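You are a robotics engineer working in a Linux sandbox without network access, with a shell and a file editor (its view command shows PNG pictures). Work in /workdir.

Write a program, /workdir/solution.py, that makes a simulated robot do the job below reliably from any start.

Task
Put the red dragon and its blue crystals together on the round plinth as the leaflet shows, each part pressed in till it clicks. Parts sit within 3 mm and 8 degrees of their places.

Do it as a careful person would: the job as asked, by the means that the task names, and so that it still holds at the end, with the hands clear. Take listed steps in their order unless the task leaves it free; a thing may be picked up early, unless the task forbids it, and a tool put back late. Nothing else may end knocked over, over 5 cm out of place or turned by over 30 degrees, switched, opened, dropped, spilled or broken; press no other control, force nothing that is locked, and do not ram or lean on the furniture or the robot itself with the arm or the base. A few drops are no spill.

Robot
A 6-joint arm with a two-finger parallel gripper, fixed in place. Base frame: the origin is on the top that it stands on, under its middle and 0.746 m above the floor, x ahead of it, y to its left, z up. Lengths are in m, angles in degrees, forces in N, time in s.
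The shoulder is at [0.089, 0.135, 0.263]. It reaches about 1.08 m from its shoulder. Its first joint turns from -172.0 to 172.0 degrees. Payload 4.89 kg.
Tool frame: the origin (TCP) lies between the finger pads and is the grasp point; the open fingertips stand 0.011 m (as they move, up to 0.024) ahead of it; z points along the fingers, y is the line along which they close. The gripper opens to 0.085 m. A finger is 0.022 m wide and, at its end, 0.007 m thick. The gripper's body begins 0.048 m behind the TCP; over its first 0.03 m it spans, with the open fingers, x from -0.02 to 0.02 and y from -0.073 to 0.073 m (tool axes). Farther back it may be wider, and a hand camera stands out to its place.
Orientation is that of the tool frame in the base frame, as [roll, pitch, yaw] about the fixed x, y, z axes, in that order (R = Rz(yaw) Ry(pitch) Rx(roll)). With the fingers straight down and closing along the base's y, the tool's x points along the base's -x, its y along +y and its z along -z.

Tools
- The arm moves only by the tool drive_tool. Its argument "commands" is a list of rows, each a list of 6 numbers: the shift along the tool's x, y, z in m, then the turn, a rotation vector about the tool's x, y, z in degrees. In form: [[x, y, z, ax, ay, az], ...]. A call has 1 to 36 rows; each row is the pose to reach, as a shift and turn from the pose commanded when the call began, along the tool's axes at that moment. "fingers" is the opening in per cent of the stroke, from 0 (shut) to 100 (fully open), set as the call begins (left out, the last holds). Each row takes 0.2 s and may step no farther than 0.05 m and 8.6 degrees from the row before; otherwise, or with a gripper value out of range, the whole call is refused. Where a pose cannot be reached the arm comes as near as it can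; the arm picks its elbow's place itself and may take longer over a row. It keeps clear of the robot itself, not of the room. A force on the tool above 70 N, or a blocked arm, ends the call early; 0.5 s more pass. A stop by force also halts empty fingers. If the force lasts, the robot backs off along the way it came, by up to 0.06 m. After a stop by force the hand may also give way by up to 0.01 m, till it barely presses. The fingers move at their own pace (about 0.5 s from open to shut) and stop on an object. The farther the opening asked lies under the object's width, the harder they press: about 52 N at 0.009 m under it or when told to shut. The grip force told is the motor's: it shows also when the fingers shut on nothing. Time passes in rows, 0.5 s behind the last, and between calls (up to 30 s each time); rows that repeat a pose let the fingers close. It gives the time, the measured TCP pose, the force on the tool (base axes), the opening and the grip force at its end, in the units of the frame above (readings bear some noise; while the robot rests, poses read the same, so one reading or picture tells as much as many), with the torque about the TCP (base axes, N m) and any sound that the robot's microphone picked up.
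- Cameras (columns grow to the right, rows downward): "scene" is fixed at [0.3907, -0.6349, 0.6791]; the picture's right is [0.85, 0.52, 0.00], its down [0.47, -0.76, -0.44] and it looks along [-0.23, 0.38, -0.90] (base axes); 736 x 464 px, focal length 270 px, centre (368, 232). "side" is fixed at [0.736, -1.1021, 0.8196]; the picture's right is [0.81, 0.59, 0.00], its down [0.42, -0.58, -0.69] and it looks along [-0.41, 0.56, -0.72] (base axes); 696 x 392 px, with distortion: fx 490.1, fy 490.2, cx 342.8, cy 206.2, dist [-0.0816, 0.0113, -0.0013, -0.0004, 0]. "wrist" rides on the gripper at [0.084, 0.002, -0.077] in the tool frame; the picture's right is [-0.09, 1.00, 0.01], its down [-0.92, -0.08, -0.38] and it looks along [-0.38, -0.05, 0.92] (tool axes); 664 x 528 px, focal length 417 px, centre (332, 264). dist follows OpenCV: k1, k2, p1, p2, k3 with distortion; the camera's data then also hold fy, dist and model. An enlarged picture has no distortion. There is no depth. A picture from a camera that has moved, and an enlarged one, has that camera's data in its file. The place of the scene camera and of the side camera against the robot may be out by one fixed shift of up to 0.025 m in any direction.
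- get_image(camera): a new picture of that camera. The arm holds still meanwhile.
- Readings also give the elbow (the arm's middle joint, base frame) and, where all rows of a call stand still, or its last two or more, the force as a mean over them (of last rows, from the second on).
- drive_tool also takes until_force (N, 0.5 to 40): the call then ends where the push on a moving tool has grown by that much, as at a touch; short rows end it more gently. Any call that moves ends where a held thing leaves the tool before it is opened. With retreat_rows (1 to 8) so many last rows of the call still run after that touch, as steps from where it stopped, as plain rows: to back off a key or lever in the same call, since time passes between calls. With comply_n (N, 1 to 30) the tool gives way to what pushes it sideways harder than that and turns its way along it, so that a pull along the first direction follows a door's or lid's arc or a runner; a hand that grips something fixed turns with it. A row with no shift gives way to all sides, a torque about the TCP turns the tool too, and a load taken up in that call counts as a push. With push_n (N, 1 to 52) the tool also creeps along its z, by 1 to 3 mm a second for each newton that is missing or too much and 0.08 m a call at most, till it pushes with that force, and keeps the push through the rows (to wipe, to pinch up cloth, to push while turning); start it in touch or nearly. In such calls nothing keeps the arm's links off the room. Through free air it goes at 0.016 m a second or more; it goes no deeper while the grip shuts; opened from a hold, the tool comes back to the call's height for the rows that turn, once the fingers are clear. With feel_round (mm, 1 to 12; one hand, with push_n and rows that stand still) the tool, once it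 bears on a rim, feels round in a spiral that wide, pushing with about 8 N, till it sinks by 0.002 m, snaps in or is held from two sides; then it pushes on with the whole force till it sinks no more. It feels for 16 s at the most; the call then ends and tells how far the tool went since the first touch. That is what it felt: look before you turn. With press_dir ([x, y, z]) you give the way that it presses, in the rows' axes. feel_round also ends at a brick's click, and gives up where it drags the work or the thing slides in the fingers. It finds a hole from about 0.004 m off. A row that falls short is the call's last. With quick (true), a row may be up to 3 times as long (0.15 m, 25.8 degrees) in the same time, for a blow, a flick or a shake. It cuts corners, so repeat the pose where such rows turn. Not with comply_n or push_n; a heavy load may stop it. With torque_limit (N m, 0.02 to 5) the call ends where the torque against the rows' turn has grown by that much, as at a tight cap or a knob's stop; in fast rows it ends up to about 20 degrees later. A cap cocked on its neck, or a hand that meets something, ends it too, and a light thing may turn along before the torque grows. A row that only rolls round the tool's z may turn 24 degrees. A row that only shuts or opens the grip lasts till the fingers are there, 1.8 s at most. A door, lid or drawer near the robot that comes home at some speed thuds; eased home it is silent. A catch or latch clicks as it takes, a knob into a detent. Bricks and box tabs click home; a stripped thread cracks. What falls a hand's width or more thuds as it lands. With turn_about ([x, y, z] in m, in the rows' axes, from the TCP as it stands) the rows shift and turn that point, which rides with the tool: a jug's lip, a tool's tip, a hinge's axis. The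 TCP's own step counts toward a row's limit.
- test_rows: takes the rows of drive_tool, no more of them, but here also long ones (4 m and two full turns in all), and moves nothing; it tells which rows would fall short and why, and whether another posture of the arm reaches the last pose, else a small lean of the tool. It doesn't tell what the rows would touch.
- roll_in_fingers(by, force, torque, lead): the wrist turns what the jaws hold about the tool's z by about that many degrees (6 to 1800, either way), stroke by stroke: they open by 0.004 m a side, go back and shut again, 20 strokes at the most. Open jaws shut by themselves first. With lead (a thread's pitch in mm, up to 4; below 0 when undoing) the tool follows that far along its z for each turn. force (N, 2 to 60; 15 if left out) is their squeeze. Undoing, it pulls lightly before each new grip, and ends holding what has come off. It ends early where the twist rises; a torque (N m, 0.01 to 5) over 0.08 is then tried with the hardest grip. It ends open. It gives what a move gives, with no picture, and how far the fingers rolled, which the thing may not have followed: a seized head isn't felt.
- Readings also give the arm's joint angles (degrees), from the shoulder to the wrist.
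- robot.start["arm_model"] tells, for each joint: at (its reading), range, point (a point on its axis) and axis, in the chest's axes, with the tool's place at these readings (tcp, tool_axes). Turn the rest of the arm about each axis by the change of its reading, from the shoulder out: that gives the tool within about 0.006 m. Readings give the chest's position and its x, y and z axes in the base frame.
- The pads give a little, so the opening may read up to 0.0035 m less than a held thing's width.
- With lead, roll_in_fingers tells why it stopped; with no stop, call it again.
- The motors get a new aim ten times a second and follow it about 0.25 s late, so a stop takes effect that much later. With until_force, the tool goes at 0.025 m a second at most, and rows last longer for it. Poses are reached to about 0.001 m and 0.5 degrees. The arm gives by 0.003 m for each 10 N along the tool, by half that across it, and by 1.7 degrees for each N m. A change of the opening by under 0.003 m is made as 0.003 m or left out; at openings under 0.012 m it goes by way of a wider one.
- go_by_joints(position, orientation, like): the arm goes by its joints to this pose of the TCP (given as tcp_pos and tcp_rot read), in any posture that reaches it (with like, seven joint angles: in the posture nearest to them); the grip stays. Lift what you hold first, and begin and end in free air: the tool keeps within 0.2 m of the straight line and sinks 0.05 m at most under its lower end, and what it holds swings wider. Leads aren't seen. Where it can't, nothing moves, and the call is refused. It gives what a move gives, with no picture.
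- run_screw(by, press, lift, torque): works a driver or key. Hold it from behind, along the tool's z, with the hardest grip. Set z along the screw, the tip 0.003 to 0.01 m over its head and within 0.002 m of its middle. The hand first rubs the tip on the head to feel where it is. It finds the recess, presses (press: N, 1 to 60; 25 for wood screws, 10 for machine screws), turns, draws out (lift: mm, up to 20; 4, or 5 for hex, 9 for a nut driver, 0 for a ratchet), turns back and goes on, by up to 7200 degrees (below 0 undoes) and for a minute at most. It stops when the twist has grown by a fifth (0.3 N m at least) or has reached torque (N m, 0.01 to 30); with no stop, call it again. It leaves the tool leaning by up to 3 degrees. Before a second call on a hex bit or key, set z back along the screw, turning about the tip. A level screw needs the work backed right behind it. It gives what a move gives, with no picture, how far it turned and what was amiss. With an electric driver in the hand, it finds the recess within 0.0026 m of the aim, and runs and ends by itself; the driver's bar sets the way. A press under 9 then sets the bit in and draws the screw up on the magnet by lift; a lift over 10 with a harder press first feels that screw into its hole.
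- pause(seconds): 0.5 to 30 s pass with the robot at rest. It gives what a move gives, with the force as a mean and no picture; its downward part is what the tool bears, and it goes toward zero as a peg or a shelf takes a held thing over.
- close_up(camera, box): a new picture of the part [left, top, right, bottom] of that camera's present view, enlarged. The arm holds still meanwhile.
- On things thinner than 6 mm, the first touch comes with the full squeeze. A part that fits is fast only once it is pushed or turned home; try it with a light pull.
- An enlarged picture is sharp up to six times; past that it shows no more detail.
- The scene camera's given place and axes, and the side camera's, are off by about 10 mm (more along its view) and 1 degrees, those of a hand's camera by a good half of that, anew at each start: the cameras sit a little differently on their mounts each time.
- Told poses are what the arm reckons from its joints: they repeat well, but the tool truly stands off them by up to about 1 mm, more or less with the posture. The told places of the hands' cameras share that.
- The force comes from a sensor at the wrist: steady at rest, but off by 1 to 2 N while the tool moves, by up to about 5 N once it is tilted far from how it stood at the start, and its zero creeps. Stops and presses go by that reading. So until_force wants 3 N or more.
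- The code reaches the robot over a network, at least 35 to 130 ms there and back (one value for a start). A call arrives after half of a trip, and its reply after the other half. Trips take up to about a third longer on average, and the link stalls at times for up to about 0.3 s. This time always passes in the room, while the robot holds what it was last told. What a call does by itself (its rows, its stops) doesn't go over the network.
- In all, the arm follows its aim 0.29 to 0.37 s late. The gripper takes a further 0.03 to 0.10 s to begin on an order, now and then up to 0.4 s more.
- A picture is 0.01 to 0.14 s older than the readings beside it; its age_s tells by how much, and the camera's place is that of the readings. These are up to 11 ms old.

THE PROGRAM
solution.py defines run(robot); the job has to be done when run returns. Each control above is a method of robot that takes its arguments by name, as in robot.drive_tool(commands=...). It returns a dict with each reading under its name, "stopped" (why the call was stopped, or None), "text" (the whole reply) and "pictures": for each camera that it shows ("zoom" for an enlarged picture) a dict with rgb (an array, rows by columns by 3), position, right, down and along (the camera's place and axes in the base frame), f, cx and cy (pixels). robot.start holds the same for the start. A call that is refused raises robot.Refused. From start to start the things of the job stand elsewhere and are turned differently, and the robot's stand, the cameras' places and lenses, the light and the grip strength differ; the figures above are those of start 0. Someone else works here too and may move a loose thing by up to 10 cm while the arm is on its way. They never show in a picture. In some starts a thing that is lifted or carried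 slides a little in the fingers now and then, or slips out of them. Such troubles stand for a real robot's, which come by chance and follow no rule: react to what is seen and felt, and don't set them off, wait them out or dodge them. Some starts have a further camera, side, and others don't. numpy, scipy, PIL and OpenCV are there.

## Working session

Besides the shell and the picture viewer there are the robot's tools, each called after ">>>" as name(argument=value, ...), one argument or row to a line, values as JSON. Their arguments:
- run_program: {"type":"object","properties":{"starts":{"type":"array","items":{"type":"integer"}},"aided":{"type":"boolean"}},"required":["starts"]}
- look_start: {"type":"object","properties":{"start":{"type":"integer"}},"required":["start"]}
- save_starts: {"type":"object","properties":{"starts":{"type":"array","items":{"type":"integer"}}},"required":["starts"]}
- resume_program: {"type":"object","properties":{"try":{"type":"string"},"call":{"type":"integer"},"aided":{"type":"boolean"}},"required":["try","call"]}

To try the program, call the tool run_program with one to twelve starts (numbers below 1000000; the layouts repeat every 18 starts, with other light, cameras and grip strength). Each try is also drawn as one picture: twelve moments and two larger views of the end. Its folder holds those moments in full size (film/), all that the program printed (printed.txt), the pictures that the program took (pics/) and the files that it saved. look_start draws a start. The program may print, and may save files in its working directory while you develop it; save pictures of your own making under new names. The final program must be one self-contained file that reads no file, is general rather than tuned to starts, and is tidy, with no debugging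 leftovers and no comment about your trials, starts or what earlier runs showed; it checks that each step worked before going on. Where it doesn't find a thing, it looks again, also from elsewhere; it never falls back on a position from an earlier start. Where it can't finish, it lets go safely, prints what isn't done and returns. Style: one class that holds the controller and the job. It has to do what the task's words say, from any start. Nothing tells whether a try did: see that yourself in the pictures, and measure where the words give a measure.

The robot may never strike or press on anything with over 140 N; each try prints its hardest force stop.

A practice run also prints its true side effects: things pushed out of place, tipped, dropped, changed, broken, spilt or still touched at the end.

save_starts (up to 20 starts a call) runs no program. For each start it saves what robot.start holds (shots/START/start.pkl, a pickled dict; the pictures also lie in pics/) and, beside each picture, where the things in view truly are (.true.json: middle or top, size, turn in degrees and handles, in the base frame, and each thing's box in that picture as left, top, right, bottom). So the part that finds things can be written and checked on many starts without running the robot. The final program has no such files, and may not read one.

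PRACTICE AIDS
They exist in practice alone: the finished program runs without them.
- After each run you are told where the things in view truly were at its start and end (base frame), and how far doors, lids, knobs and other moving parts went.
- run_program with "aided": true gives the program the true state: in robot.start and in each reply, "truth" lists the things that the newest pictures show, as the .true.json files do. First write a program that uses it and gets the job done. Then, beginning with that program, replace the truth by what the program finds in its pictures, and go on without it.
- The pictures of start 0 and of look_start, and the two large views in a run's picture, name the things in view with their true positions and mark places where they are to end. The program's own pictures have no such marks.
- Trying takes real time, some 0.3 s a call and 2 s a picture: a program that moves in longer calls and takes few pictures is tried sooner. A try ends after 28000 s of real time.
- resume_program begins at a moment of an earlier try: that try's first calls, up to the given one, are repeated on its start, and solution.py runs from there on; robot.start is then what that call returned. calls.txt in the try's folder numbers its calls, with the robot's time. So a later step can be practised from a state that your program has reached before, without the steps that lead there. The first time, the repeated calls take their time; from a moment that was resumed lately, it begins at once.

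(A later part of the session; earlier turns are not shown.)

```bash
cd /workdir && cat src/e_search.py src/g_arm.py src/h_room.py src/i_grasp.py
```

```text
# ---------------------------------------------------------------- finding a part by its colours

SIGHTS = directions(240)


def soft(x):
    return np.clip(0.5 + 0.5 * x, 0, 1)


def colour_maps(view):
    """How red, how blue and how pale each pixel is, against the picture's usual colour."""
    rgb = cv2.GaussianBlur(view.rgb, (0, 0), 0.7)
    yellow = np.log((rgb[..., 1] + 10) / (rgb[..., 2] + 10))
    red = redness(rgb) - 0.25 * yellow
    tint = np.hypot(redness(rgb), yellow)
    usual = np.clip(np.percentile(red[::4, ::4], 40), 0.15, 0.4)
    pale = soft((0.7 * np.clip(np.median(tint[::4, ::4]), 0.3, 0.6) - tint) / 0.08) * soft((rgb[..., 1] - 60) / 20)
    blue = soft((blueness(rgb) - 0.35) / 0.12)
    return soft((red - usual - 0.3) / 0.1), blue, pale * (1 - blue)


def evidence(view):
    """For each colour of the models, how much each pixel speaks for or against it."""
    red, blue, pale = colour_maps(view)
    votes = np.zeros((VAGUE + 1,) + red.shape, np.float32)
    votes[RED], votes[BLUE], votes[SKIN] = 2 * red - 1, 2 * blue - 1, 0.7 * red - 0.2
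    votes[GREY] = votes[IVORY] = 0.4 * pale - 0.2 - 0.8 * (red + blue)
    votes[YELLOW] = 0.2 - 0.8 * red - 0.5 * pale
    return votes


@cache
def shape_of(name, scale):
    """A part's mesh, with points that stand for what shows of it from each of SIGHTS."""
    mesh = mesh_of(SOLIDS[name], scale)
    middle = (mesh.points.min(0) + mesh.points.max(0)) / 2
    radius = length(mesh.points - middle).max()
    points, colours, areas = [], [], []
    for sight in SIGHTS:
        right = unit(np.cross(sight, UP))
        view = Record(pose=pose(np.c_[right, np.cross(sight, right), sight], middle - 0.3 * sight),
                      f=31 * 0.3 / radius, centre=np.array([32, 32]), rgb=np.empty((65, 65)))
        shown, near = render(view, mesh, np.eye(4))
        at = np.argwhere(shown >= 0)
        areas.append(len(at) * (radius / 31) ** 2)
        at = at[np.sort(np.arange(160) * 0.618034 % 1 * len(at)).astype(int)]
        points.append(view.pose[:3, 3] + rays(view, at[:, ::-1]) / near[tuple(at.T)][:, None])
        colours.append(mesh.colours[mesh.patches[shown[tuple(at.T)]]])
    points, colours = np.array(points), np.array(colours)
    heart = points[np.isin(colours, (RED, BLUE, SKIN))].mean(0)
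    return Record(mesh=mesh, middle=middle, radius=radius, heart=heart, points=(points - heart).astype(np.float32),
                  colours=colours, areas=np.array(areas))


def vote_map(view, centre, radius):
    """A view's evidence around a place, at about 0.7 mm a pixel, sharp and blurred."""
    seen = moved(inverse(view.pose), centre)
    votes = evidence(view)
    votes *= np.where(view.cover > 0, np.where(votes > 0, 0, view.cover * seen[2] < 1), 1)
    gain = min(1.0, max(seen[2], 0.05) / view.f / (0.7 * MM))
    sharp = np.pad([cv2.resize(v, None, fx=gain, fy=gain, interpolation=cv2.INTER_AREA) for v in votes],
                   ((0, 0), (1, 1), (1, 1)))
    blur = 0.08 * radius * view.f * gain / max(seen[2], 0.05)
    blurred = np.pad([cv2.GaussianBlur(v[1:-1, 1:-1], (0, 0), blur) for v in sharp], ((0, 0), (1, 1), (1, 1)))
    return Record(pose=view.pose, f=view.f * gain, centre=(view.centre + 0.5) * gain + 0.5, depth=seen[2],
                  votes=(blurred, sharp))


def vote(maps, shape, axes, hearts, sharp=True):
    """For many poses, the area that agrees with the pictures less the area that doesn't, in mm^2."""
    total = 0
    for view in maps:
        turned = (view.pose[:3, :3].T @ axes).astype(np.float32)
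        seen = moved(inverse(view.pose), hearts).astype(np.float32)
        sight = (np.einsum("nij,ni->nj", turned, seen) @ SIGHTS.T).argmax(1)
        pixels = to_pixels(view, shape.points[sight] @ turned.transpose(0, 2, 1) + seen[:, None])
        votes = view.votes[sharp]
        u, v = (np.clip(pixels[..., k] + 0.5, 0, votes.shape[2 - k] - 1).astype(int) for k in (0, 1))
        total = total + votes[shape.colours[sight], v, u].mean(1) * shape.areas[sight] * (view.depth / seen[:, 2]) ** 2
    return total / len(maps) / MM ** 2


def guesses(maps, shape, centre, scatter, turns=None, freedom=(1, 1, 1), count=10):
    """The best distinct poses of a shape around a place, found by random climbs from many turns."""
    rng = np.random.default_rng(1)
    turns = Rotation.random(1200, rng) if turns is None else turns
    hearts = centre + rng.normal(size=(len(turns), 3)) * scatter
    for keep, rounds, stride, sharp in ((1200, 7, 1.0, False), (300, 25, 0.6, False), (80, 50, 0.25, True)):
        score = vote(maps, shape, turns.as_matrix(), hearts, sharp)
        best = np.argsort(-score)[:keep]
        turns, hearts, score = turns[best], hearts[best], score[best]
        for _ in range(rounds):
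            step = rng.normal(size=(2, len(score), 3)) * rng.random((2, len(score), 1)) * stride
            tried = Rotation.from_rotvec(step[0] * freedom * 0.3) * turns, hearts + step[1] * 0.15 * shape.radius
            new = vote(maps, shape, tried[0].as_matrix(), tried[1], sharp)
            new[length(tried[1] - centre) > 3 * scatter + 0.4 * shape.radius] = -np.inf
            better = (new > score)[:, None]
            turns = Rotation.from_quat(np.where(better, tried[0].as_quat(), turns.as_quat()))
            hearts, score = np.where(better, tried[1], hearts), np.maximum(new, score)
    found = []
    for k in np.argsort(-score):
        T = pose(turns[k].as_matrix(), hearts[k]) @ shift(-shape.heart)
        if len(found) < count and all(apart(T, other.pose)[1] > 20 for other in found):
            found.append(Record(pose=T, score=score[k]))
    return found


def search(views, shape, centre, scatter, **limits):
    """The pose of a shape near a place, with no guess of how it is turned."""
    maps = [vote_map(view, centre, shape.radius) for view in views]
    best = None
    for guess in guesses(maps, shape, centre, scatter, **limits):
        fit = refine(views, shape, guess.pose, (3, 2, 2, 1.2, 0.8, 0.5))
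        if best is None or fit.share > best.share:
            best = fit
        if best.share > 0.8:
            break
    return best
# ---------------------------------------------------------------- the arm and the hand

SHOULDER = np.array([0.06, 0.0, 0.263])
UPPER_ARM, FOREARM, WRIST_ASIDE, WRIST_LINK, HAND = 0.425, 0.392, 0.134, 0.1, 0.2419


def joints_at(T):
    """Joint angles for tool poses, with the elbow up; NaN where the arm doesn't reach."""
    wrist = T[..., :3, 3] - HAND * T[..., :3, 2] - SHOULDER
    with np.errstate(invalid="ignore"):
        pan = np.arctan2(wrist[..., 1], wrist[..., 0]) - np.arcsin(WRIST_ASIDE / length(wrist[..., :2]))
        out = np.stack([np.cos(pan), np.sin(pan), 0 * pan], -1)
        aside = np.cross(UP, out)
        link = unit(np.cross(T[..., :3, 2], aside))
        wrist = wrist - WRIST_LINK * link
        far, high = (wrist * out).sum(-1), wrist[..., 2]
        elbow = np.arccos((far ** 2 + high ** 2 - UPPER_ARM ** 2 - FOREARM ** 2) / (2 * UPPER_ARM * FOREARM))
    lift = np.arctan2(far, high) - np.arctan2(FOREARM * np.sin(elbow), UPPER_ARM + FOREARM * np.cos(elbow))
    return np.degrees(np.stack([
        pan, lift, elbow, lift + elbow + np.arctan2(link[..., 2], (link * out).sum(-1)),
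        np.radians(angle(T[..., :3, 2], aside)),
        np.arctan2((link * T[..., :3, 1]).sum(-1), -(link * T[..., :3, 0]).sum(-1))], -1))


def joint_room(joints):
    """Degrees left before a joint ends or the arm meets itself or its stand's pole; negative beyond that."""
    pan, lift, elbow, pitch, swing, roll = np.moveaxis(joints, -1, 0)
    return np.nan_to_num(np.min([
        pan + 106 + np.clip(lift - 36, 0, 30), 115 - pan, lift + 10, 100 - lift, elbow - 12, 153 - elbow,
        pitch + 20, 262 - pitch, swing - 22, 142 - swing, np.maximum(110 - swing, 105 - abs(pitch - 120)),
        171 - abs(roll)], 0), nan=-90)


def arm_at(joints):
    """Tool poses for joint angles, and the corners of the arm from the shoulder to the flange."""
    pan, lift, elbow, pitch, swing, roll = np.radians(np.moveaxis(joints, -1, 0))[..., None]
    out = np.concatenate([np.cos(pan), np.sin(pan), 0 * pan], -1)
    aside = np.cross(UP, out)
    link = out * np.cos(pitch - lift - elbow) + UP * np.sin(pitch - lift - elbow)
    z = aside * np.cos(swing) + np.cross(aside, link) * np.sin(swing)
    y = link * np.sin(roll) - np.cross(z, link) * np.cos(roll)
    bend = SHOULDER + UPPER_ARM * (out * np.sin(lift) + UP * np.cos(lift))
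    wrist = bend + FOREARM * (out * np.sin(lift + elbow) + UP * np.cos(lift + elbow))
    middle = wrist + WRIST_ASIDE * aside + WRIST_LINK * link
    T = np.zeros(pan.shape[:-1] + (4, 4)) + np.eye(4)
    T[..., :3, :] = np.stack([np.cross(y, z), y, z, middle + HAND * z], -1)
    return T, np.stack([SHOULDER + WRIST_ASIDE * aside, bend + WRIST_ASIDE * aside, bend, wrist,
                        wrist + WRIST_ASIDE * aside, middle, middle + 0.07 * z], -2)


def fingertip(gap):
    """How far the fingertips stand ahead of the TCP at an opening."""
    return np.sqrt(0.0575 ** 2 - (gap / 2 - 0.0057) ** 2) - 0.033


def hand_solids(gap):
    """Pads, finger links, palm, camera and the box opposite it, with x as the line along which the fingers close."""
    x, z = gap / 2 / MM, fingertip(gap) / MM
    far = np.hypot(x - 5.1, z + 32.5)
    swing = np.arctan2(z + 32.5, x - 5.1) - np.arccos((far ** 2 + 31.8 ** 2 - 48 ** 2) / (2 * far * 31.8))
    knee = [30.6 + 31.8 * np.cos(swing), 0, -88 + 31.8 * np.sin(swing)]
    return [("block", BLACK, BOTH, [[x + 3.75, 0, z - 37.5, 3.75, 11], [x + 3.75, 0, z, 3.75, 11]]),
            ("block", BLACK, BOTH, [[x + 22, 0, z - 56, 8, 7.5], [x + 13, 0, z - 45, 12, 7.5],
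                                    [x + 9, 0, z - 32, 5, 7.5], [x + 8, 0, z - 6, 3.5, 7.5]]),
            ("bar", BLACK, BOTH, [[13.2, 0, -77.5, 6, 19.5], [x * 1.08 + 7, 0, z - 40.5, 5.5, 19.5]]),
            ("bar", BLACK, BOTH, [knee + [8, 13.5], [x + 24.5, 0, z - 47, 6, 13.5]]),
            ("bar", BLACK, BOTH, [[30.6, 0, -83.5, 7, 7], knee + [7, 13]]),
            ("block", BLACK, ONE, [[0, 0, -100, 42, 30], [0, 0, -78, 40, 20], [0, 0, -63, 20, 16]]),
            ("disc", BLACK, ONE, [[0, 0, -190, 44], [0, 0, -140, 40], [0, 0, -90, 38]]),
            ("bar", BLACK, ONE, [[0, -101, -126, 16, 16], [0, -83, -80, 16, 16]]),
            ("bar", BLACK, ONE, [[0, -35, -138, 10, 7], [0, -88, -108, 10, 7]]),
            ("block", BLACK, ONE, [[0, 46, -135, 22, 15], [0, 46, -88, 22, 15]])]


def hand_mesh(gap, pieces=slice(None)):
    mesh = mesh_of(hand_solids(gap)[pieces])
    mesh.points = moved(turn(90 * UP), mesh.points)
    return mesh
# ---------------------------------------------------------------- keeping clear of things

def thinned(points, step):
    return points[np.unique(np.floor(points / step) @ [1, 1e4, 1e8], return_index=True)[1]]


def surface(mesh, step):
    """Points all over a mesh, about a step apart."""
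    corners = mesh.points[mesh.faces]
    areas = length(np.cross(corners[:, 1] - corners[:, 0], corners[:, 2] - corners[:, 0])) / 2
    face = spread(np.ceil(2 * areas / step ** 2))[0]
    shares = np.random.default_rng(2).dirichlet((0.7, 0.7, 0.7), len(face))
    return thinned(np.r_[mesh.points, np.einsum("nk,nkd->nd", shares, corners[face])], step)


@cache
def model_of(name, scale):
    mesh = mesh_of(SOLIDS[name], scale)
    return Record(mesh=mesh, skin=surface(mesh, {"stand": 12, "leaflet": 5}.get(name, 2) * MM))


@cache
def hand_balls(gap):
    """Balls (x, y, z, radius) that fill the hand at an opening."""
    x, z = gap / 2 / MM, fingertip(gap) / MM
    rim = [(y, z - 1) for y in range(-10, 11, 5)] + [(y, z - back) for y in (-10, 10) for back in (6, 12, 20, 30)]
    balls = [[side * (x + out), y, ahead, 1] for side in BOTH for out in (1, 6.5) for y, ahead in rim]
    counts = (5, 4), (6, 2), (5, 4), (4, 2), (3, 2), (2, 3), (4, 1), (3, 1), (5, 1), (3, 2)
    for piece, ((kind, _, sides, rows), (along, across)) in enumerate(zip(hand_solids(gap), counts)):
        stations = (np.arange(along) + 0.5) / along * (len(rows) - 1)
        for row in np.array([np.interp(stations, range(len(rows)), column) for column in np.transpose(rows)]).T:
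            radius = min(row[3:])
            balls += [[side * (row[0] + k * (row[3] - radius)), row[1] + k * (row[-1] - radius), row[2],
                       radius * (1.25 if piece > 2 and kind != "disc" else 1)]
                      for side in sides for k in np.linspace(-1, 1, across)]
    return np.array(balls)[:, [1, 0, 2, 3]] * [-MM, MM, MM, MM]


def arm_balls(joints):
    corners = arm_at(joints)[1]
    aside, link = unit(corners[:, 4] - corners[:, 3]), unit(corners[:, 5] - corners[:, 4])
    centres = [corners[:, int(k)] * (1 - k % 1) + corners[:, int(k) + 1] * (k % 1)
               for k in (0.6, 0.8, 1, 1.5, 2, 2.2, 2.4, 2.6, 2.8, 3, 3.5, 4, 4.5, 5, 5.8)]
    centres = np.stack(centres + [corners[:, 3] - 0.02 * aside, corners[:, 4] - 0.02 * link], 1)
    return np.concatenate([centres, np.full_like(centres[..., :1], 0.068)], -1)


def cloud_of(points, step):
    """Points, with a search tree for exact distances to them and a grid of rough ones."""
    cells = np.round((points - points.min(0)) / step).astype(int)
    empty = np.ones(cells.max(0) + 1, bool)
    empty[tuple(cells.T)] = False
    return Record(tree=cKDTree(points, balanced_tree=False), corner=points.min(0), step=step,
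                  rough=ndimage.distance_transform_edt(empty, step).astype(np.float32))


@lru_cache(3)
def cloud_around(things):
    return cloud_of(np.concatenate([moved(np.reshape(T, (4, 4)), model_of(name, scale).skin)
                                    for name, scale, T in things]), 0.01)


def distance_to(cloud, balls, most):
    """For each set of balls, how far it is from a cloud, up to most."""
    at = (balls[..., :3] - cloud.corner) / cloud.step
    cells = (at + 0.5).astype(int).clip(0, np.array(cloud.rough.shape) - 1)
    at -= cells
    far = np.sqrt(cloud.rough[cells[..., 0], cells[..., 1], cells[..., 2]] ** 2
                  + np.einsum("...i,...i", at, at) * cloud.step ** 2) - balls[..., 3]
    slack, least = 1.4 * cloud.step, far.min(1, keepdims=True)
    close = (far < np.minimum(most, least + slack) + slack) & (least > -slack)
    far[close] = cloud.tree.query(balls[close, :3])[0] - balls[close, 3]
    return np.minimum(far.min(1), most)


def carried(T, balls):
    centres = balls[..., :3] @ T[:, :3, :3].transpose(0, 2, 1) + T[:, None, :3, 3]
    return np.concatenate([centres, balls[..., 3:] + 0 * centres[..., :1]], -1)


def clearance(room, T, balls, most=0.015, floor=0.0):
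    """For tool poses, how far the arm and the balls that ride with the tool are from everything; -1 out of reach."""
    joints, clear = joints_at(T), np.full(len(T), -1.0)
    reached = joint_room(joints) > 0
    balls = np.concatenate([carried(T, balls)[reached], arm_balls(joints[reached])], 1)
    above = (balls[..., 2] - balls[..., 3]).min(1) - room.table - (floor + 0 * clear)[reached]
    before = ((room.wall[:3, 3] - balls[..., :3]) @ room.wall[:3, 1] - balls[..., 3]).min(1)
    clear[reached] = np.min([above, before, distance_to(room.cloud, balls, most)], 0)
    return clear


def straight(A, B, step):
    """Tool poses from just after A to B."""
    distance, turned = apart(A, B)
    count = int(max(distance / step, turned / 7)) + 1
    return [shift((B[:3, 3] - A[:3, 3]) * k) @ A @ turn(turn_of(inverse(A) @ B) * k)
            for k in np.arange(1, count + 1) / count]


def sweep(A, B):
    """Close tool poses from A to B: the TCP goes straight and the hand turns as evenly moving joints would turn it."""
    a, b = joints_at(A), joints_at(B)
    turns = Rotation.from_matrix(arm_at(np.linspace(a, b, 21))[0][:, :3, :3])
    count = int(max(apart(A, B)[0] / 0.013, np.degrees((turns[1:] * turns[:-1].inv()).magnitude().max()) * 8)) + 2
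    T = arm_at(np.linspace(a, b, count))[0]
    T[:, :3, 3] = np.linspace(A[:3, 3], B[:3, 3], count)
    return T


def route(room, start, goal, balls):
    """Sweeps that lead clear of everything from start to goal, or None."""
    ends, rng = np.array([start, goal]), np.random.default_rng(3)
    if np.isnan(joints_at(ends)).any():
        return None
    at_ends = clearance(room, ends, balls)
    at_ends -= 0.3 * abs(at_ends) + 0.5 * MM

    def free(T):
        away = T[:, None, :3, 3] - ends[:, :3, 3]
        turned = length((T[:, None, :3, :3] - ends[:, :3, :3]).reshape(-1, 2, 9))
        needed = np.minimum((at_ends + 0.1 * np.maximum(length(away) - 0.04, 0) + 0.01 * turned).min(1), 0.012)
        floor = np.clip(2 * (length(away[..., :2]).min(1) - 0.04), 0, room.floor)
        return clearance(room, T, balls, floor=floor) >= needed

    stops = [shift(UP * rise) @ T @ shift(-UP * back) for T in (start, goal) for back in (0, 0.04, 0.08)
             for rise in (0, 0.03, 0.06, 0.1, 0.15, 0.2, 0.3) if rise or back]
    direct = sweep(start, goal)
    for share, size in zip(rng.uniform(-0.4, 1.4, 90).clip(0, 1), rng.random(90)):
        T = direct[round(share * (len(direct) - 1))]
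        stops.append(shift((rng.normal(size=3) * 0.1 + 0.25 * UP * rng.random()) * size) @ T
                     @ turn(rng.normal(size=3) * 20 * size * (0 < share < 1)))
    stops = np.r_[ends, np.array(stops)[free(np.array(stops)) & (joint_room(joints_at(np.array(stops))) > 0)]]
    joints = joints_at(stops)
    costs = length(stops[:, None, :3, 3] - stops[:, :3, 3]) + length(joints[:, None] - joints) * MM + 0.04
    tested = {}
    while len(tested) < 400:
        before = dijkstra(costs, indices=1, return_predecessors=True)[1]
        if before[0] < 0:
            break
        a, sweeps = 0, []
        while a != 1:
            b = before[a]
            if (a, b) not in tested:
                T = tested[a, b] = sweep(stops[a], stops[b])
                if not (free(T[::5]).all() and free(T).all() and abs(np.diff(joints_at(T), axis=0)).max() < 12):
                    costs[a, b] = costs[b, a] = 0
                    break
            sweeps.append(tested[a, b])
            a = b
        else:
            return sweeps
    return None
# ---------------------------------------------------------------- grasps and regrasps

OPEN = 0.085
PLAY = 8 * MM
STAND_OFF = 0.035


def round_holds(a, b, width, cost, firm=False):
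    """Holds from all sides on the middle of a round limb that runs from a to b."""
    along = unit(np.subtract(b, a))
    across = unit([1, 0, 0] - along * along[0])
    return [(np.add(a, b) / 2, moved(turn(along * k), across), width, cost, firm) for k in range(0, 180, 20)]


# Where a part can be held: middle, closing line, width (mm), cost, and whether the hold can press it home.
PEG_HOLDS = [((0, 0, -5.5), axis, 7.5, 2, False) for axis in ((1, 0, 0), (0, 1, 0))]
HOLDS = {
    "crystal": [((0, 0, z), axis, 21, cost, True) for axis in ((1, 0, 0), (0, 1, 0)) for z, cost in ((10, 0), (15, 1))],
    "body": [((0, -2.1, 63), (1, 0, 0), 46.5, 0, True)] + [hold for x in BOTH for hold in (
        ((16 * x, -2.1, 67), (0, 1, 0), 16, 1, False), ((17 * x, -2.1, 35.7), (0, 0, 1), 71.4, 1, False),
        ((24 * x, 39, 4.7), (0, 0, 1), 9.5, 4, False))],
    "tail": round_holds((0, 0, 2), (0, 1, 12), 20.5, 0, True) + round_holds((0.5, 9, 20), (1, 21, 23.3), 16.4, 0.5)
            + round_holds((1, 21, 23.3), (3.5, 35.6, 23.1), 14.6, 0.5)
            + round_holds((3, 35.6, 23), (9, 49.1, 23.4), 12.6, 1)
            + round_holds((9.2, 49.7, 23), (21.4, 62.4, 29.2), 10.4, 1.5)
            + round_holds((22.5, 63, 29.5), (36, 67.5, 45), 8, 2.5) + PEG_HOLDS,
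    "neck": [((0, -8.3, 38), (1, 0, 0), 19.5, 0, True), ((0, -8.3, 38), (0, 1, 0), 19.5, 0.5, True),
             ((0, -4, 21), (1, 0, 0), 21.3, 0.5, True), ((0, -4.6, 23), (0, 1, 0.3), 20.3, 1, True)] + PEG_HOLDS,
    "head": [((0, -3.5, 14), (1, 0, 0), 25, 0, True), ((0, -18, 14), (0, 1, -0.1), 58.3, 2, False)]
            + round_holds((0, -22, 16), (0, -40, 14.2), 14, 2) + PEG_HOLDS
            + [hold for x in BOTH for hold in round_holds((8.5 * x, 8, 25), (10.4 * x, 16, 32.7), 5.2, 4)],
}
for wing, x in zip(WINGS, (-1, 1)):
    HOLDS[wing] = [((4.5 * x, 0.8, 39), (0, 1, 0), 12.3, 0, True), ((10 * x, 0, 62), (0, 1, 0), 12.3, 2, False),
                   ((0, 0, 4), (1, 0, 0), 16, 2, False)] + PEG_HOLDS

# Which way is up, in a part's axes, when it rests on a table.
RESTS = {
    "crystal": [(0, 0, 1), (1, 0, 0), (-1, 0, 0), (0, 1, 0), (0, -1, 0)],
    "body": [(0, 0, 1), (0.99, 0, -0.15), (-0.99, 0, -0.15)],
    "tail": [(0.96, -0.26, 0.1), (0.77, -0.1, -0.62)],
    "neck": [(0.99, -0.08, -0.09), (-0.99, -0.08, -0.09), (0, -0.96, -0.29)],
    "head": [(0.94, 0.19, 0.27), (-0.94, 0.19, 0.27), (0.97, 0.18, -0.15), (-0.97, 0.18, -0.15)],
    **{wing: [] for wing in WINGS},
}


@cache
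def bulk_of(name, scale):
    """Points on a part, without its small trimmings."""
    solids = [solid for solid in SOLIDS[name]
              if solid[1] != YELLOW and not (solid[1] == IVORY and len(solid[3]) == 2)]
    return surface(mesh_of(solids, scale), 1.5 * MM)


@cache
def grasps_of(name, scale):
    """Every way to hold a part: the tool's pose in the part's axes, the width, the cost and the hold's number."""
    cloud, found = cloud_of(bulk_of(name, scale), 1.5 * MM), []
    on_pad = [(depth, 0) for depth in (2, 4.5, 8, 13)] + [
        (depth, aside * side) for depth, aside in ((2, 8), (3, 4), (5, 6), (10, 7)) for side in BOTH]
    roll, depth, aside = np.array([(np.radians(roll), *place) for roll in range(0, 360, 15) for place in on_pad]).T
    for number, (middle, axis, width, cost, firm) in enumerate(HOLDS[name]):
        y, width = unit(axis), width * scale * MM
        down = unit(np.cross(y, np.cross(y, [1e-3, 0, 1])))
        z = np.outer(np.cos(roll), down) + np.outer(np.sin(roll), np.cross(y, down))
        T = np.tile(np.eye(4), (len(z), 1, 1))
        T[:, :3, :3] = np.stack([np.cross(y, z), y + 0 * z, z], -1)
        T[:, :3, 3] = (np.multiply(middle, scale) + T[:, :3, 0] * aside[:, None] + z * depth[:, None]) * MM
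        T[:, :3, 3] -= z * fingertip(width)
        keep = np.arange(len(T))
        for gap, back, least in ((width, 0, -1.6), (width + PLAY, 0.01, 1), (width + PLAY, 0.025, 1)):
            keep = keep[distance_to(cloud, carried(T[keep] @ shift(-back * UP), hand_balls(gap)), 2 * MM) > least * MM]
        cost = cost + 2 * np.exp(1 - np.minimum(depth, 11 - abs(aside)) / 2) + 0.04 * abs(aside) + 0.02 * abs(depth - 9)
        found += [(T[k] * [side, side, 1, 1], width, cost[k], firm, number) for k in keep for side in BOTH]
    return Record(**dict(zip(("pose", "width", "cost", "firm", "hold"), map(np.array, zip(*found)))))


def hold_costs(room, place, grips, widths, thorough):
    """How awkward it is to hold a part at a place in each way; only thorough costs regard what stands around."""
    T = place @ grips
    slack = joint_room(joints_at(T))
    cost = np.where(slack > 3, (angle(T[:, :3, 2], -UP) / 60) ** 3 + 2 * np.exp(-abs(slack) / 8), np.inf)
    cost[T[:, 2, 2] > 0.1] = np.inf
    for width in np.unique(widths):
        some = np.flatnonzero((widths == width) & (cost < np.inf))
        balls = hand_balls(width + PLAY) + [0, 0, fingertip(width) - fingertip(width + PLAY), 0]
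        clear = (T[some, 2, :3] @ balls[:, :3].T - balls[:, 3]).min(1) + T[some, 2, 3] - room.table
        for rise, back in ((0, 0), (0, STAND_OFF), (0.025, 0), (0, 0.015), (0.012, 0)) if thorough else ():
            free = clear > MM
            beside = shift(rise * UP) @ T[some[free]] @ shift(-back * UP)
            clear[free] = np.minimum(clear[free], clearance(room, beside, balls, 8 * MM))
        cost[some] += np.where(clear > MM, 2 * np.exp((1 - np.clip(clear / MM, 1, 8)) / 2), np.inf)
    return cost


def plan_moves(room, grasps, start, places, fees, seats, doubts):
    """Find the cheapest chain of grasps and places that takes a part from its start to a seat and presses it home.

    The first of the places are the seats. Returns each first grasp's total cost and the cost left at each place."""
    first = hold_costs(room, start, grasps.pose, grasps.width, True) + grasps.cost + doubts
    costs = np.array([hold_costs(room, place, grasps.pose, grasps.width, k < seats) for k, place in enumerate(places)],
                     np.float32)
    checked = np.arange(len(places)) < seats
    while True:
        holding = np.where(grasps.firm, costs[:seats].min(0), np.inf)
        target = costs[:seats].argmin(0)
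        for _ in range(5):
            taking = costs + (holding + grasps.cost + 3).astype(np.float32)
            left = taking.min(1) + fees
            putting = costs + left[:, None].astype(np.float32)
            target = np.where(putting.min(0) < holding, putting.argmin(0), target)
            holding = np.minimum(holding, putting.min(0))
        chain, grasp = [], (first + holding).argmin()
        while len(chain) < 5 and not (chain and chain[-1] < seats):
            chain.append(target[grasp])
            grasp = taking[chain[-1]].argmin()
        if checked[chain].all() or np.isinf(first + holding).all():
            plan_moves.chain, plan_moves.checked = chain, checked.sum()  #DEV
            return first + holding, left
        for k in chain:
            if not checked[k]:
                costs[k], checked[k] = hold_costs(room, places[k], grasps.pose, grasps.width, True), True
```

```bash
cd /workdir && cat src/f_calibrate.py src/j_survey.py dev/core.py dev/devjob.py dev/sol_dev.py dev/t13.py mont.py
```

```text
# ---------------------------------------------------------------- the hand camera's true seat

def level_grid(centre, half, step):
    """A square of points on the level of centre; its columns run along x, its rows along y."""
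    along = np.arange(-half, half, step)
    return np.stack(np.meshgrid(along, along, [0.0]), -1)[:, :, 0] + centre


def within(view, pixels, border=0):
    return ((pixels >= border) & (pixels < np.array(view.rgb.shape[1::-1]) - 1 - border)).all(-1)


def features(view, centre):
    """Corners and blobs of the picture as seen from straight above: their places, pixels and descriptors."""
    half, step = 0.13, 0.4 * MM
    pixels = project(view, level_grid(centre, half, step))
    grey = sample(view.rgb, pixels).mean(2).astype(np.uint8)
    usable = within(view, pixels, 8) & (sample(view.cover, pixels) == 0)
    found, descriptors = cv2.SIFT_create(1500, contrastThreshold=0.008, enable_precise_upscale=True).detectAndCompute(
        grey, usable.astype(np.uint8))
    places = np.array([[k.pt[0] * step - half, k.pt[1] * step - half, 0] for k in found]).reshape(-1, 3) + centre
    return Record(places=places, pixels=project(view, places), descriptors=descriptors)


def camera_error(views, centre):
    """The step (mm, degrees) from the told camera pose to the true one, which makes matched rays meet.

    Also returns the points where they meet."""
    found = [features(view, centre) for view in views]
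    pairs, lines = [], []
    for i, a in enumerate(found):
        for j, b in enumerate(found[:i]):
            if min(len(a.places), len(b.places)) < 2:
                continue
            for best, second in cv2.BFMatcher().knnMatch(a.descriptors, b.descriptors, k=2):
                m, n = best.queryIdx, best.trainIdx
                if best.distance < 0.75 * second.distance and length(a.places[m] - b.places[n]) < 0.045:
                    pairs.append((i, j))
                    lines.append([np.r_[(seen - views[k].centre) / views[k].f, 1]
                                  for k, seen in ((i, a.pixels[m]), (j, b.pixels[n]))])
    if len(pairs) < 40:
        return np.zeros(6), np.zeros((0, 3))
    pairs, lines = np.array(pairs), np.array(lines)

    def meet(x):
        cameras = np.array([nudged(view.told, x[:6] + np.r_[x[6 + 3 * k:][:3], 0, 0, 0])
                            for k, view in enumerate(views)])[pairs]
        ray = np.einsum("nkij,nkj->nki", cameras[..., :3, :3], lines)
        base, across = cameras[:, 1, :3, 3] - cameras[:, 0, :3, 3], np.cross(ray[:, 0], ray[:, 1])
        depth = (np.cross(base, ray[:, 1]) * across).sum(1) / (across ** 2).sum(1)
        return (base * unit(across)).sum(1) / MM, cameras[:, 0, :3, 3] + ray[:, 0] * depth[:, None]

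    doubt = np.r_[4, 4, 6, 0.6, 0.6, 0.6, np.full(3 * len(views), 0.15)]
    x = np.zeros(len(doubt))
    for softness in (8, 4, 2, 1, 0.5, 0.3, 0.3, 0.3):
        miss = meet(x)[0]
        slopes = np.array([meet(x + d)[0] - miss for d in np.eye(len(x)) * 1e-3]).T / 1e-3
        weight = 1 / (1 + (miss / softness) ** 2) ** 2 / 0.3 ** 2
        x -= np.linalg.solve(slopes.T @ (slopes * weight[:, None]) + np.diag(doubt ** -2),
                             slopes.T @ (weight * miss) + x / doubt ** 2)
    miss, points = meet(x)
    camera_error.x = x  #DEV
    return x[:6], points[abs(miss) < 0.4]
# ---------------------------------------------------------------- finding things in wide pictures

def view_of(picture):
    U, _, V = np.linalg.svd(np.stack([picture["right"], picture["down"], picture["along"]], 1))
    told, rgb = pose(U @ V, picture["position"]), picture["rgb"].astype(np.float32)
    return Record(rgb=rgb, told=told, pose=told, f=picture["f"], centre=np.array([picture["cx"], picture["cy"]]) - 0.5,
                  cover=np.zeros(rgb.shape[:2], np.float32), doubt=0.3)


def spot_plinth(view, centre, half):
    """The place that looks most like a colourless disc of the plinth's size on the warm-coloured top."""
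    step = 4 * MM
    grid = level_grid(centre, half, step)
    pixels = project(view, grid)
    seen = within(view, pixels) & (sample(view.cover, pixels) == 0)
    warmth = np.where(seen, -cv2.blur(blueness(sample(view.rgb, pixels)), (3, 3)), np.nan)
    around = np.radians(np.arange(0, 360, 20))
    inner, rim, outer = (np.array([np.roll(warmth, np.round(k * radius / step).astype(int), (0, 1))
                                   for k in np.c_[np.cos(around), np.sin(around)]]) for radius in (0.05, 0.072, 0.102))
    contrast = np.nan_to_num(outer - np.maximum(rim, (inner + rim) / 2)).clip(-0.2, 0.4)
    score = cv2.blur(np.sort(contrast, 0)[2:12].mean(0), (5, 5))
    return Record(place=grid[np.unravel_index(score.argmax(), score.shape)], score=score.max())


def fit_standing(views, mesh, T, size, reaches, doubt):
    """Refine place, heading and size (doubt in mm, degrees and per cent) of a thing that stands level."""
    cameras = [inverse(view.pose) for view in views]

    def placed(x, k):
        sized = np.diag([size * (1 + x[4] / 100)] * 3 + [1])
        return shift(np.r_[x[5 + 2 * k:][:2], 0] * MM) @ cameras[k] @ T @ level(x[:3] * MM, x[3]) @ sized

    x, _, share = fit_edges(views, mesh, placed, np.r_[doubt, np.repeat([view.doubt for view in views], 2)], reaches)
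    return Record(pose=T @ level(x[:3] * MM, x[3]), size=size * (1 + x[4] / 100), share=share)


def best_of(fits):
    return max(fits, key=lambda fit: fit.share)


def fit_plinth(views, mesh, foot, sizes, size_doubt):
    """The plinth's pose and size, from a rough place."""
    doubt = (10, 10, 0.1, 15, size_doubt)
    fit = best_of(fit_standing(views[:2], mesh, level(foot, yaw), size, (12, 8, 5, 3), doubt)
                  for yaw in range(0, 360, 24) for size in sizes)
    fit = best_of(fit_standing(views[:2], mesh, fit.pose @ turn(UP * yaw), fit.size, (5, 3, 2, 1), doubt)
                  for yaw in range(0, 360, 90))
    return best_of(fit_standing(views, mesh, shift(UP * rise * MM) @ fit.pose, fit.size, (2, 1.5, 1, 0.6, 0.6),
                                (5, 5, 1, 5, size_doubt)) for rise in (0, -2, 2))


def fit_leaflet(views, mesh, plinth):
    """The pose and size of the big pale card that leans back behind the plinth."""
    maps = []
    for view in views:
        rgb = cv2.blur(view.rgb, (3, 3))
        pale = soft((0.2 - np.hypot(redness(rgb), blueness(rgb) + 0.08)) / 0.05) * soft((rgb[..., 1] - 85) / 20)
        ink = cv2.morphologyEx(rgb[..., 1], cv2.MORPH_BLACKHAT, np.ones((21, 21))) > 0.5 * rgb[..., 1]
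        paper = cv2.morphologyEx(pale, cv2.MORPH_CLOSE, np.ones((21, 21)))
        maps.append(np.pad((pale + paper - 1 + 2 * paper * ink) * (view.cover == 0), 1))
    across, up = (grid.ravel() for grid in np.meshgrid(np.linspace(-1.25, 1.25, 26), np.linspace(-0.25, 0.95, 13)))
    half, deep, high = mesh.points.max(0)
    points = np.c_[across * half, (2 * up - 1) * deep, np.maximum(up, 0) * high]
    weights = np.where((abs(across) < 1) & (up > 0), 1, -0.5 * (up < 0.4))

    def score(x):
        turns = Rotation.from_rotvec(x[:, 2:] * UP).as_matrix()
        places = points @ turns.transpose(0, 2, 1) + (x * [1, 1, 0] + plinth)[:, None]
        return sum(sample(votes.astype(np.float32), project(view, places) + 1) @ weights
                   for view, votes in zip(views, maps))

    rng = np.random.default_rng(4)
    yaw, aside, behind = rng.uniform((-np.pi, -0.35, 0.15), (np.pi, 0.35, 0.6), (4000, 3)).T
    x = np.c_[aside * np.cos(yaw) - behind * np.sin(yaw), aside * np.sin(yaw) + behind * np.cos(yaw), yaw]
    for stride in (1, 0.7, 0.5, 0.3, 0.2, 0.1, 0):
        x = x[np.argsort(-score(x))[:20]]
        x = np.r_[x, np.repeat(x, 20, 0) + rng.normal(size=(400, 3)) * [0.04, 0.04, 0.15] * stride]
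    return best_of(fit_standing(views, mesh, level(x[0] * [1, 1, 0] + plinth, np.degrees(x[0, 2])), size,
                                (25, 15, 10, 6, 4, 3), (20, 20, 2, 5, 5)) for size in (0.95, 1.05))


def blobs(views, centre, half, blue=False):
    """Lumps of space that are red (or blue) in all the views that show them, the largest first."""
    step = 6 * MM
    space = level_grid(centre, half, step) + UP * np.arange(0.5 * step, 0.15, step)[:, None, None, None]
    shape, space = space.shape[:3], space.reshape(-1, space.shape[2], 3).astype(np.float32)
    hits, seen = np.zeros((2,) + space.shape[:2], np.float32)
    for view in views:
        rgb = cv2.blur(view.rgb, (3, 3))
        tint = blueness(rgb) if blue else redness(rgb)
        usual = cv2.morphologyEx(cv2.blur(tint, (5, 5)), cv2.MORPH_OPEN, np.ones((int(view.f / 4),) * 2))
        mask = (tint > np.maximum(usual + 0.35, 0.3 if blue else 0.6)) & (view.cover == 0)
        local = moved(inverse(view.pose).astype(np.float32), space)
        pixels = to_pixels(view, local)
        shown = within(view, pixels) & (sample(view.cover, pixels) == 0)
        hits += shown * sample(cv2.dilate(mask.astype(np.float32), np.ones((5, 5))), pixels)
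        seen += shown
    labels, count = ndimage.label(((hits > 1.7) & (hits > 0.78 * seen)).reshape(shape), np.ones((3, 3, 3)))
    at = labels.ravel() > 0
    space, labels = space.reshape(-1, 3)[at], labels.ravel()[at]
    lumps = [space[labels == k + 1].astype(float) for k in range(count)]
    return [Record(centre=lump.mean(0), top=lump[:, 2].max(), size=len(lump),
                   radius=np.percentile(length(lump - lump.mean(0)), 95))
            for lump in sorted(lumps, key=len, reverse=True) if len(lump) >= 12]
import os; os.environ["OMP_NUM_THREADS"]=os.environ["OPENBLAS_NUM_THREADS"]="1"
import glob,sys,pickle,time,os
for _f in sorted(glob.glob('/workdir/src/[a-z]_*.py')): exec(compile(open(_f).read(),_f,'exec'))
np.set_printoptions(precision=4,suppress=True,linewidth=200)
def mkview(p,fix=np.eye(4)):
    U,_,V=np.linalg.svd(np.stack([p['right'],p['down'],p['along']],1))
    told=pose(U@V,p['position'])
    return Record(doubt=0.3,rgb=p['rgb'].astype(np.float32),told=told,pose=told@fix,f=p['f'],centre=np.array([p['cx'],p['cy']])-0.5,cover=np.zeros(p['rgb'].shape[:2],np.float32),tag=p.get('tag'),tool=p.get('tool'),gap=p.get('gap'),camera=p.get('camera'))
def overlay(view,items,up=1,crop=None):
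    im=cv2.resize(view.rgb.clip(0,255).astype(np.uint8),None,fx=up,fy=up,interpolation=cv2.INTER_CUBIC)
    allp=[]
    for mesh,T in items:
        e=visible_edges(view,mesh,T,5000); u=(project(view,moved(T,e.points))+0.5)*up-0.5; allp.append(u)
        u=np.round(u).astype(int); im[u[:,1].clip(0,im.shape[0]-1),u[:,0].clip(0,im.shape[1]-1)]=(0,255,255)
    if crop:
        u=np.concatenate(allp) if sum(map(len,allp)) else np.array([[0,0],im.shape[1::-1]]); c=(u.min(0)+u.max(0))/2; h=(u.max(0)-u.min(0)).max()/2*1.15+5
        M=np.array([[crop/2/h,0,crop/2-c[0]*crop/2/h],[0,crop/2/h,crop/2-c[1]*crop/2/h]])
        im=cv2.warpAffine(cv2.resize(view.rgb.clip(0,255).astype(np.uint8),None,fx=up,fy=up),M,(crop,crop),flags=cv2.INTER_CUBIC)
        u=np.round(u@M[:,:2].T+M[:,2]).astype(int).clip(0,crop-1); im[u[:,1],u[:,0]]=(0,255,255)
    return im
sys.path.insert(0,'/workdir')
from mont import mont
def loadpic(f):
    import json
    from PIL import Image
    j=json.load(open(f[:-4]+'.json')); j['rgb']=np.array(Image.open(f).convert('RGB')); return j
from data import *
import traceback
class Dbg(DragonBuilder):
    n=0; tag=''
    def read(s,r):
        s.t=r.get('t'); s.reply=r; super().read(r)
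    def log(s,*a):
        print(f'[{s.t:.0f}s c{time.process_time():.0f} p{s.n}]',*[(np.round(x,3) if isinstance(x,(float,np.ndarray,np.floating)) else x) for x in a],flush=True)
    def keep(s,v):
        os.makedirs('views',exist_ok=True); s.n+=1; v.n=s.n
        pickle.dump(dict(vars(v),rgb=v.rgb.astype(np.uint8),cover=None,tag=s.tag,state=s.state()),open(f'views/{s.n:03d}.pkl','wb'))
    def state(s): return {k:v for k,v in vars(s).items() if k not in('robot','lens','reply')}
def loadview(folder,n,state=None):
    v=Record(**pickle.load(open(f'/workdir/runs/{folder}/views/{n:03d}.pkl','rb'))); st=state or v.state
    v.rgb=v.rgb.astype(np.float32)*st['white']; v.pose=nudged(v.told,st['camera_error'])
    v.cover=render(v,hand_mesh(v.gap,slice(5)),v.tool)[1].astype(np.float32); return v
def offline(state):
    d=Dbg.__new__(Dbg); d.__dict__.update(state); return d
def startno(): return int(os.getcwd().split('start')[-1])
NM={'wing':'right wing','wing2':'left wing'}
def from_db(s):
    D=db(); d=Dbg.__new__(Dbg); d.t=0; d.scale=D[s,'cal'][1]; d.table=D[s,'plinth'][2,3]; d.sizes={'stand':1.0}; d.mounted=[]; d.held=None; d.failures={n:[] for n in SEATS}; d.gap=0.085
    d.poses={'stand':np.eye(4),**{NM.get(n,n):D[s,n] for n in ['plinth','crystal','body','tail','wing','wing2','neck','head'] if (s,n) in D}}
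    yaw=heading(d.poses['left wing'][:3,3]-d.poses['right wing'][:3,3])
    for w,r in zip(WINGS,RACKS): d.poses[r]=level([*d.poses[w][:2,3],d.table],yaw)
    t=tru(s).get('leaflet')
    d.poses['leaflet'],d.sizes['leaflet']=D[s,'leaflet'] if (s,'leaflet') in D else (level(t['centre'][:2]+[d.table],t['yaw']),t['size'][0]/.424) if t else (d.poses[RACKS[0]]@shift([.19,.25,0]),1.0)
    d.footprints=np.array([d.poses[n][:3,3] for n in SEATS if n in d.poses]); return d
class Count:
    def __init__(s,r): s.r=r; s.calls=0; s.start=r.start; s.Refused=r.Refused
    def __getattr__(s,k):
        def f(**kw): s.calls+=1; return getattr(s.r,k)(**kw)
        return f
def _cp(s,name):
    pickle.dump(dict(s.state(),lens=s.lens),open(f'state_{name.replace(" ","_")}.pkl','wb')); s.log('=== checkpoint',name,'call',s.robot.calls); s.tag=name
    if name==getattr(s,'stop_at',None): raise RuntimeError('dev stop')
Dbg.checkpoint=_cp
def loadstate(folder,name):
    d=offline(pickle.load(open(f'/workdir/runs/{folder}/state_{name.replace(" ","_")}.pkl','rb'))); d.stop_at=None; return d
def resumed(robot,folder,name):
    d=loadstate(folder,name); d.robot=Count(robot); d.read(robot.start); return d
import sys; sys.path.insert(0,'/workdir/dev')
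from devjob import *
def run(robot):
    sys.stdout,out=open('log.txt','w'),sys.stdout
    try: Dbg(Count(robot)).run()
    except Exception: traceback.print_exc(file=sys.stdout)
    sys.stdout.flush(); sys.stdout=out; print(''.join(open('log.txt').readlines()[-2:]))
from devjob import *
for s in map(int,sys.argv[1:]):
    d=from_db(s); out=[]; d.log=lambda *a: out.append(f'{a[1]} {a[2]:.1f} '+''.join(x[0] if x[0] in 'tp' else 'R' for x in a[3])); t0=time.time()
    for n in SEATS:
        if n in d.poses:
            g,p=d.plan(n); G=grasps_of(n,d.scale)
            if g: out[-1]+=f' h{G.hold[g[0].number]}'
            if len(sys.argv)==2: print(n,len(G.cost),np.bincount(G.hold),len(p),round(time.time()-t0,1))
        d.mounted.append(n); d.set_plinth(d.poses['plinth'])
    print(s,*out,round(time.time()-t0),sep=' | ',flush=True); grasps_of.cache_clear()
import sys,glob
from PIL import Image, ImageDraw
def mont(files,cols,out,scale=1.0,rot=0,label=True):
    ims=[Image.open(f).convert('RGB') if isinstance(f,str) else Image.fromarray(f) for f in files]
    w=int(max(i.width for i in ims)*scale);h=int(max(i.height for i in ims)*scale)
    rows=(len(ims)+cols-1)//cols
    W=Image.new('RGB',(w*cols,h*rows))
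    for k,i in enumerate(ims):
        if scale!=1: i=i.resize((int(i.width*scale),int(i.height*scale)),Image.LANCZOS)
        if label: ImageDraw.Draw(i).text((3,3),files[k].split('/')[-1] if isinstance(files[k],str) else str(k),fill=(0,255,255))
        W.paste(i,((k%cols)*w,(k//cols)*h))
    if rot: W=W.rotate(rot)
    W.save(out)
if __name__=='__main__':
    mont(sys.argv[4:],int(sys.argv[2]),sys.argv[1],float(sys.argv[3]))
```

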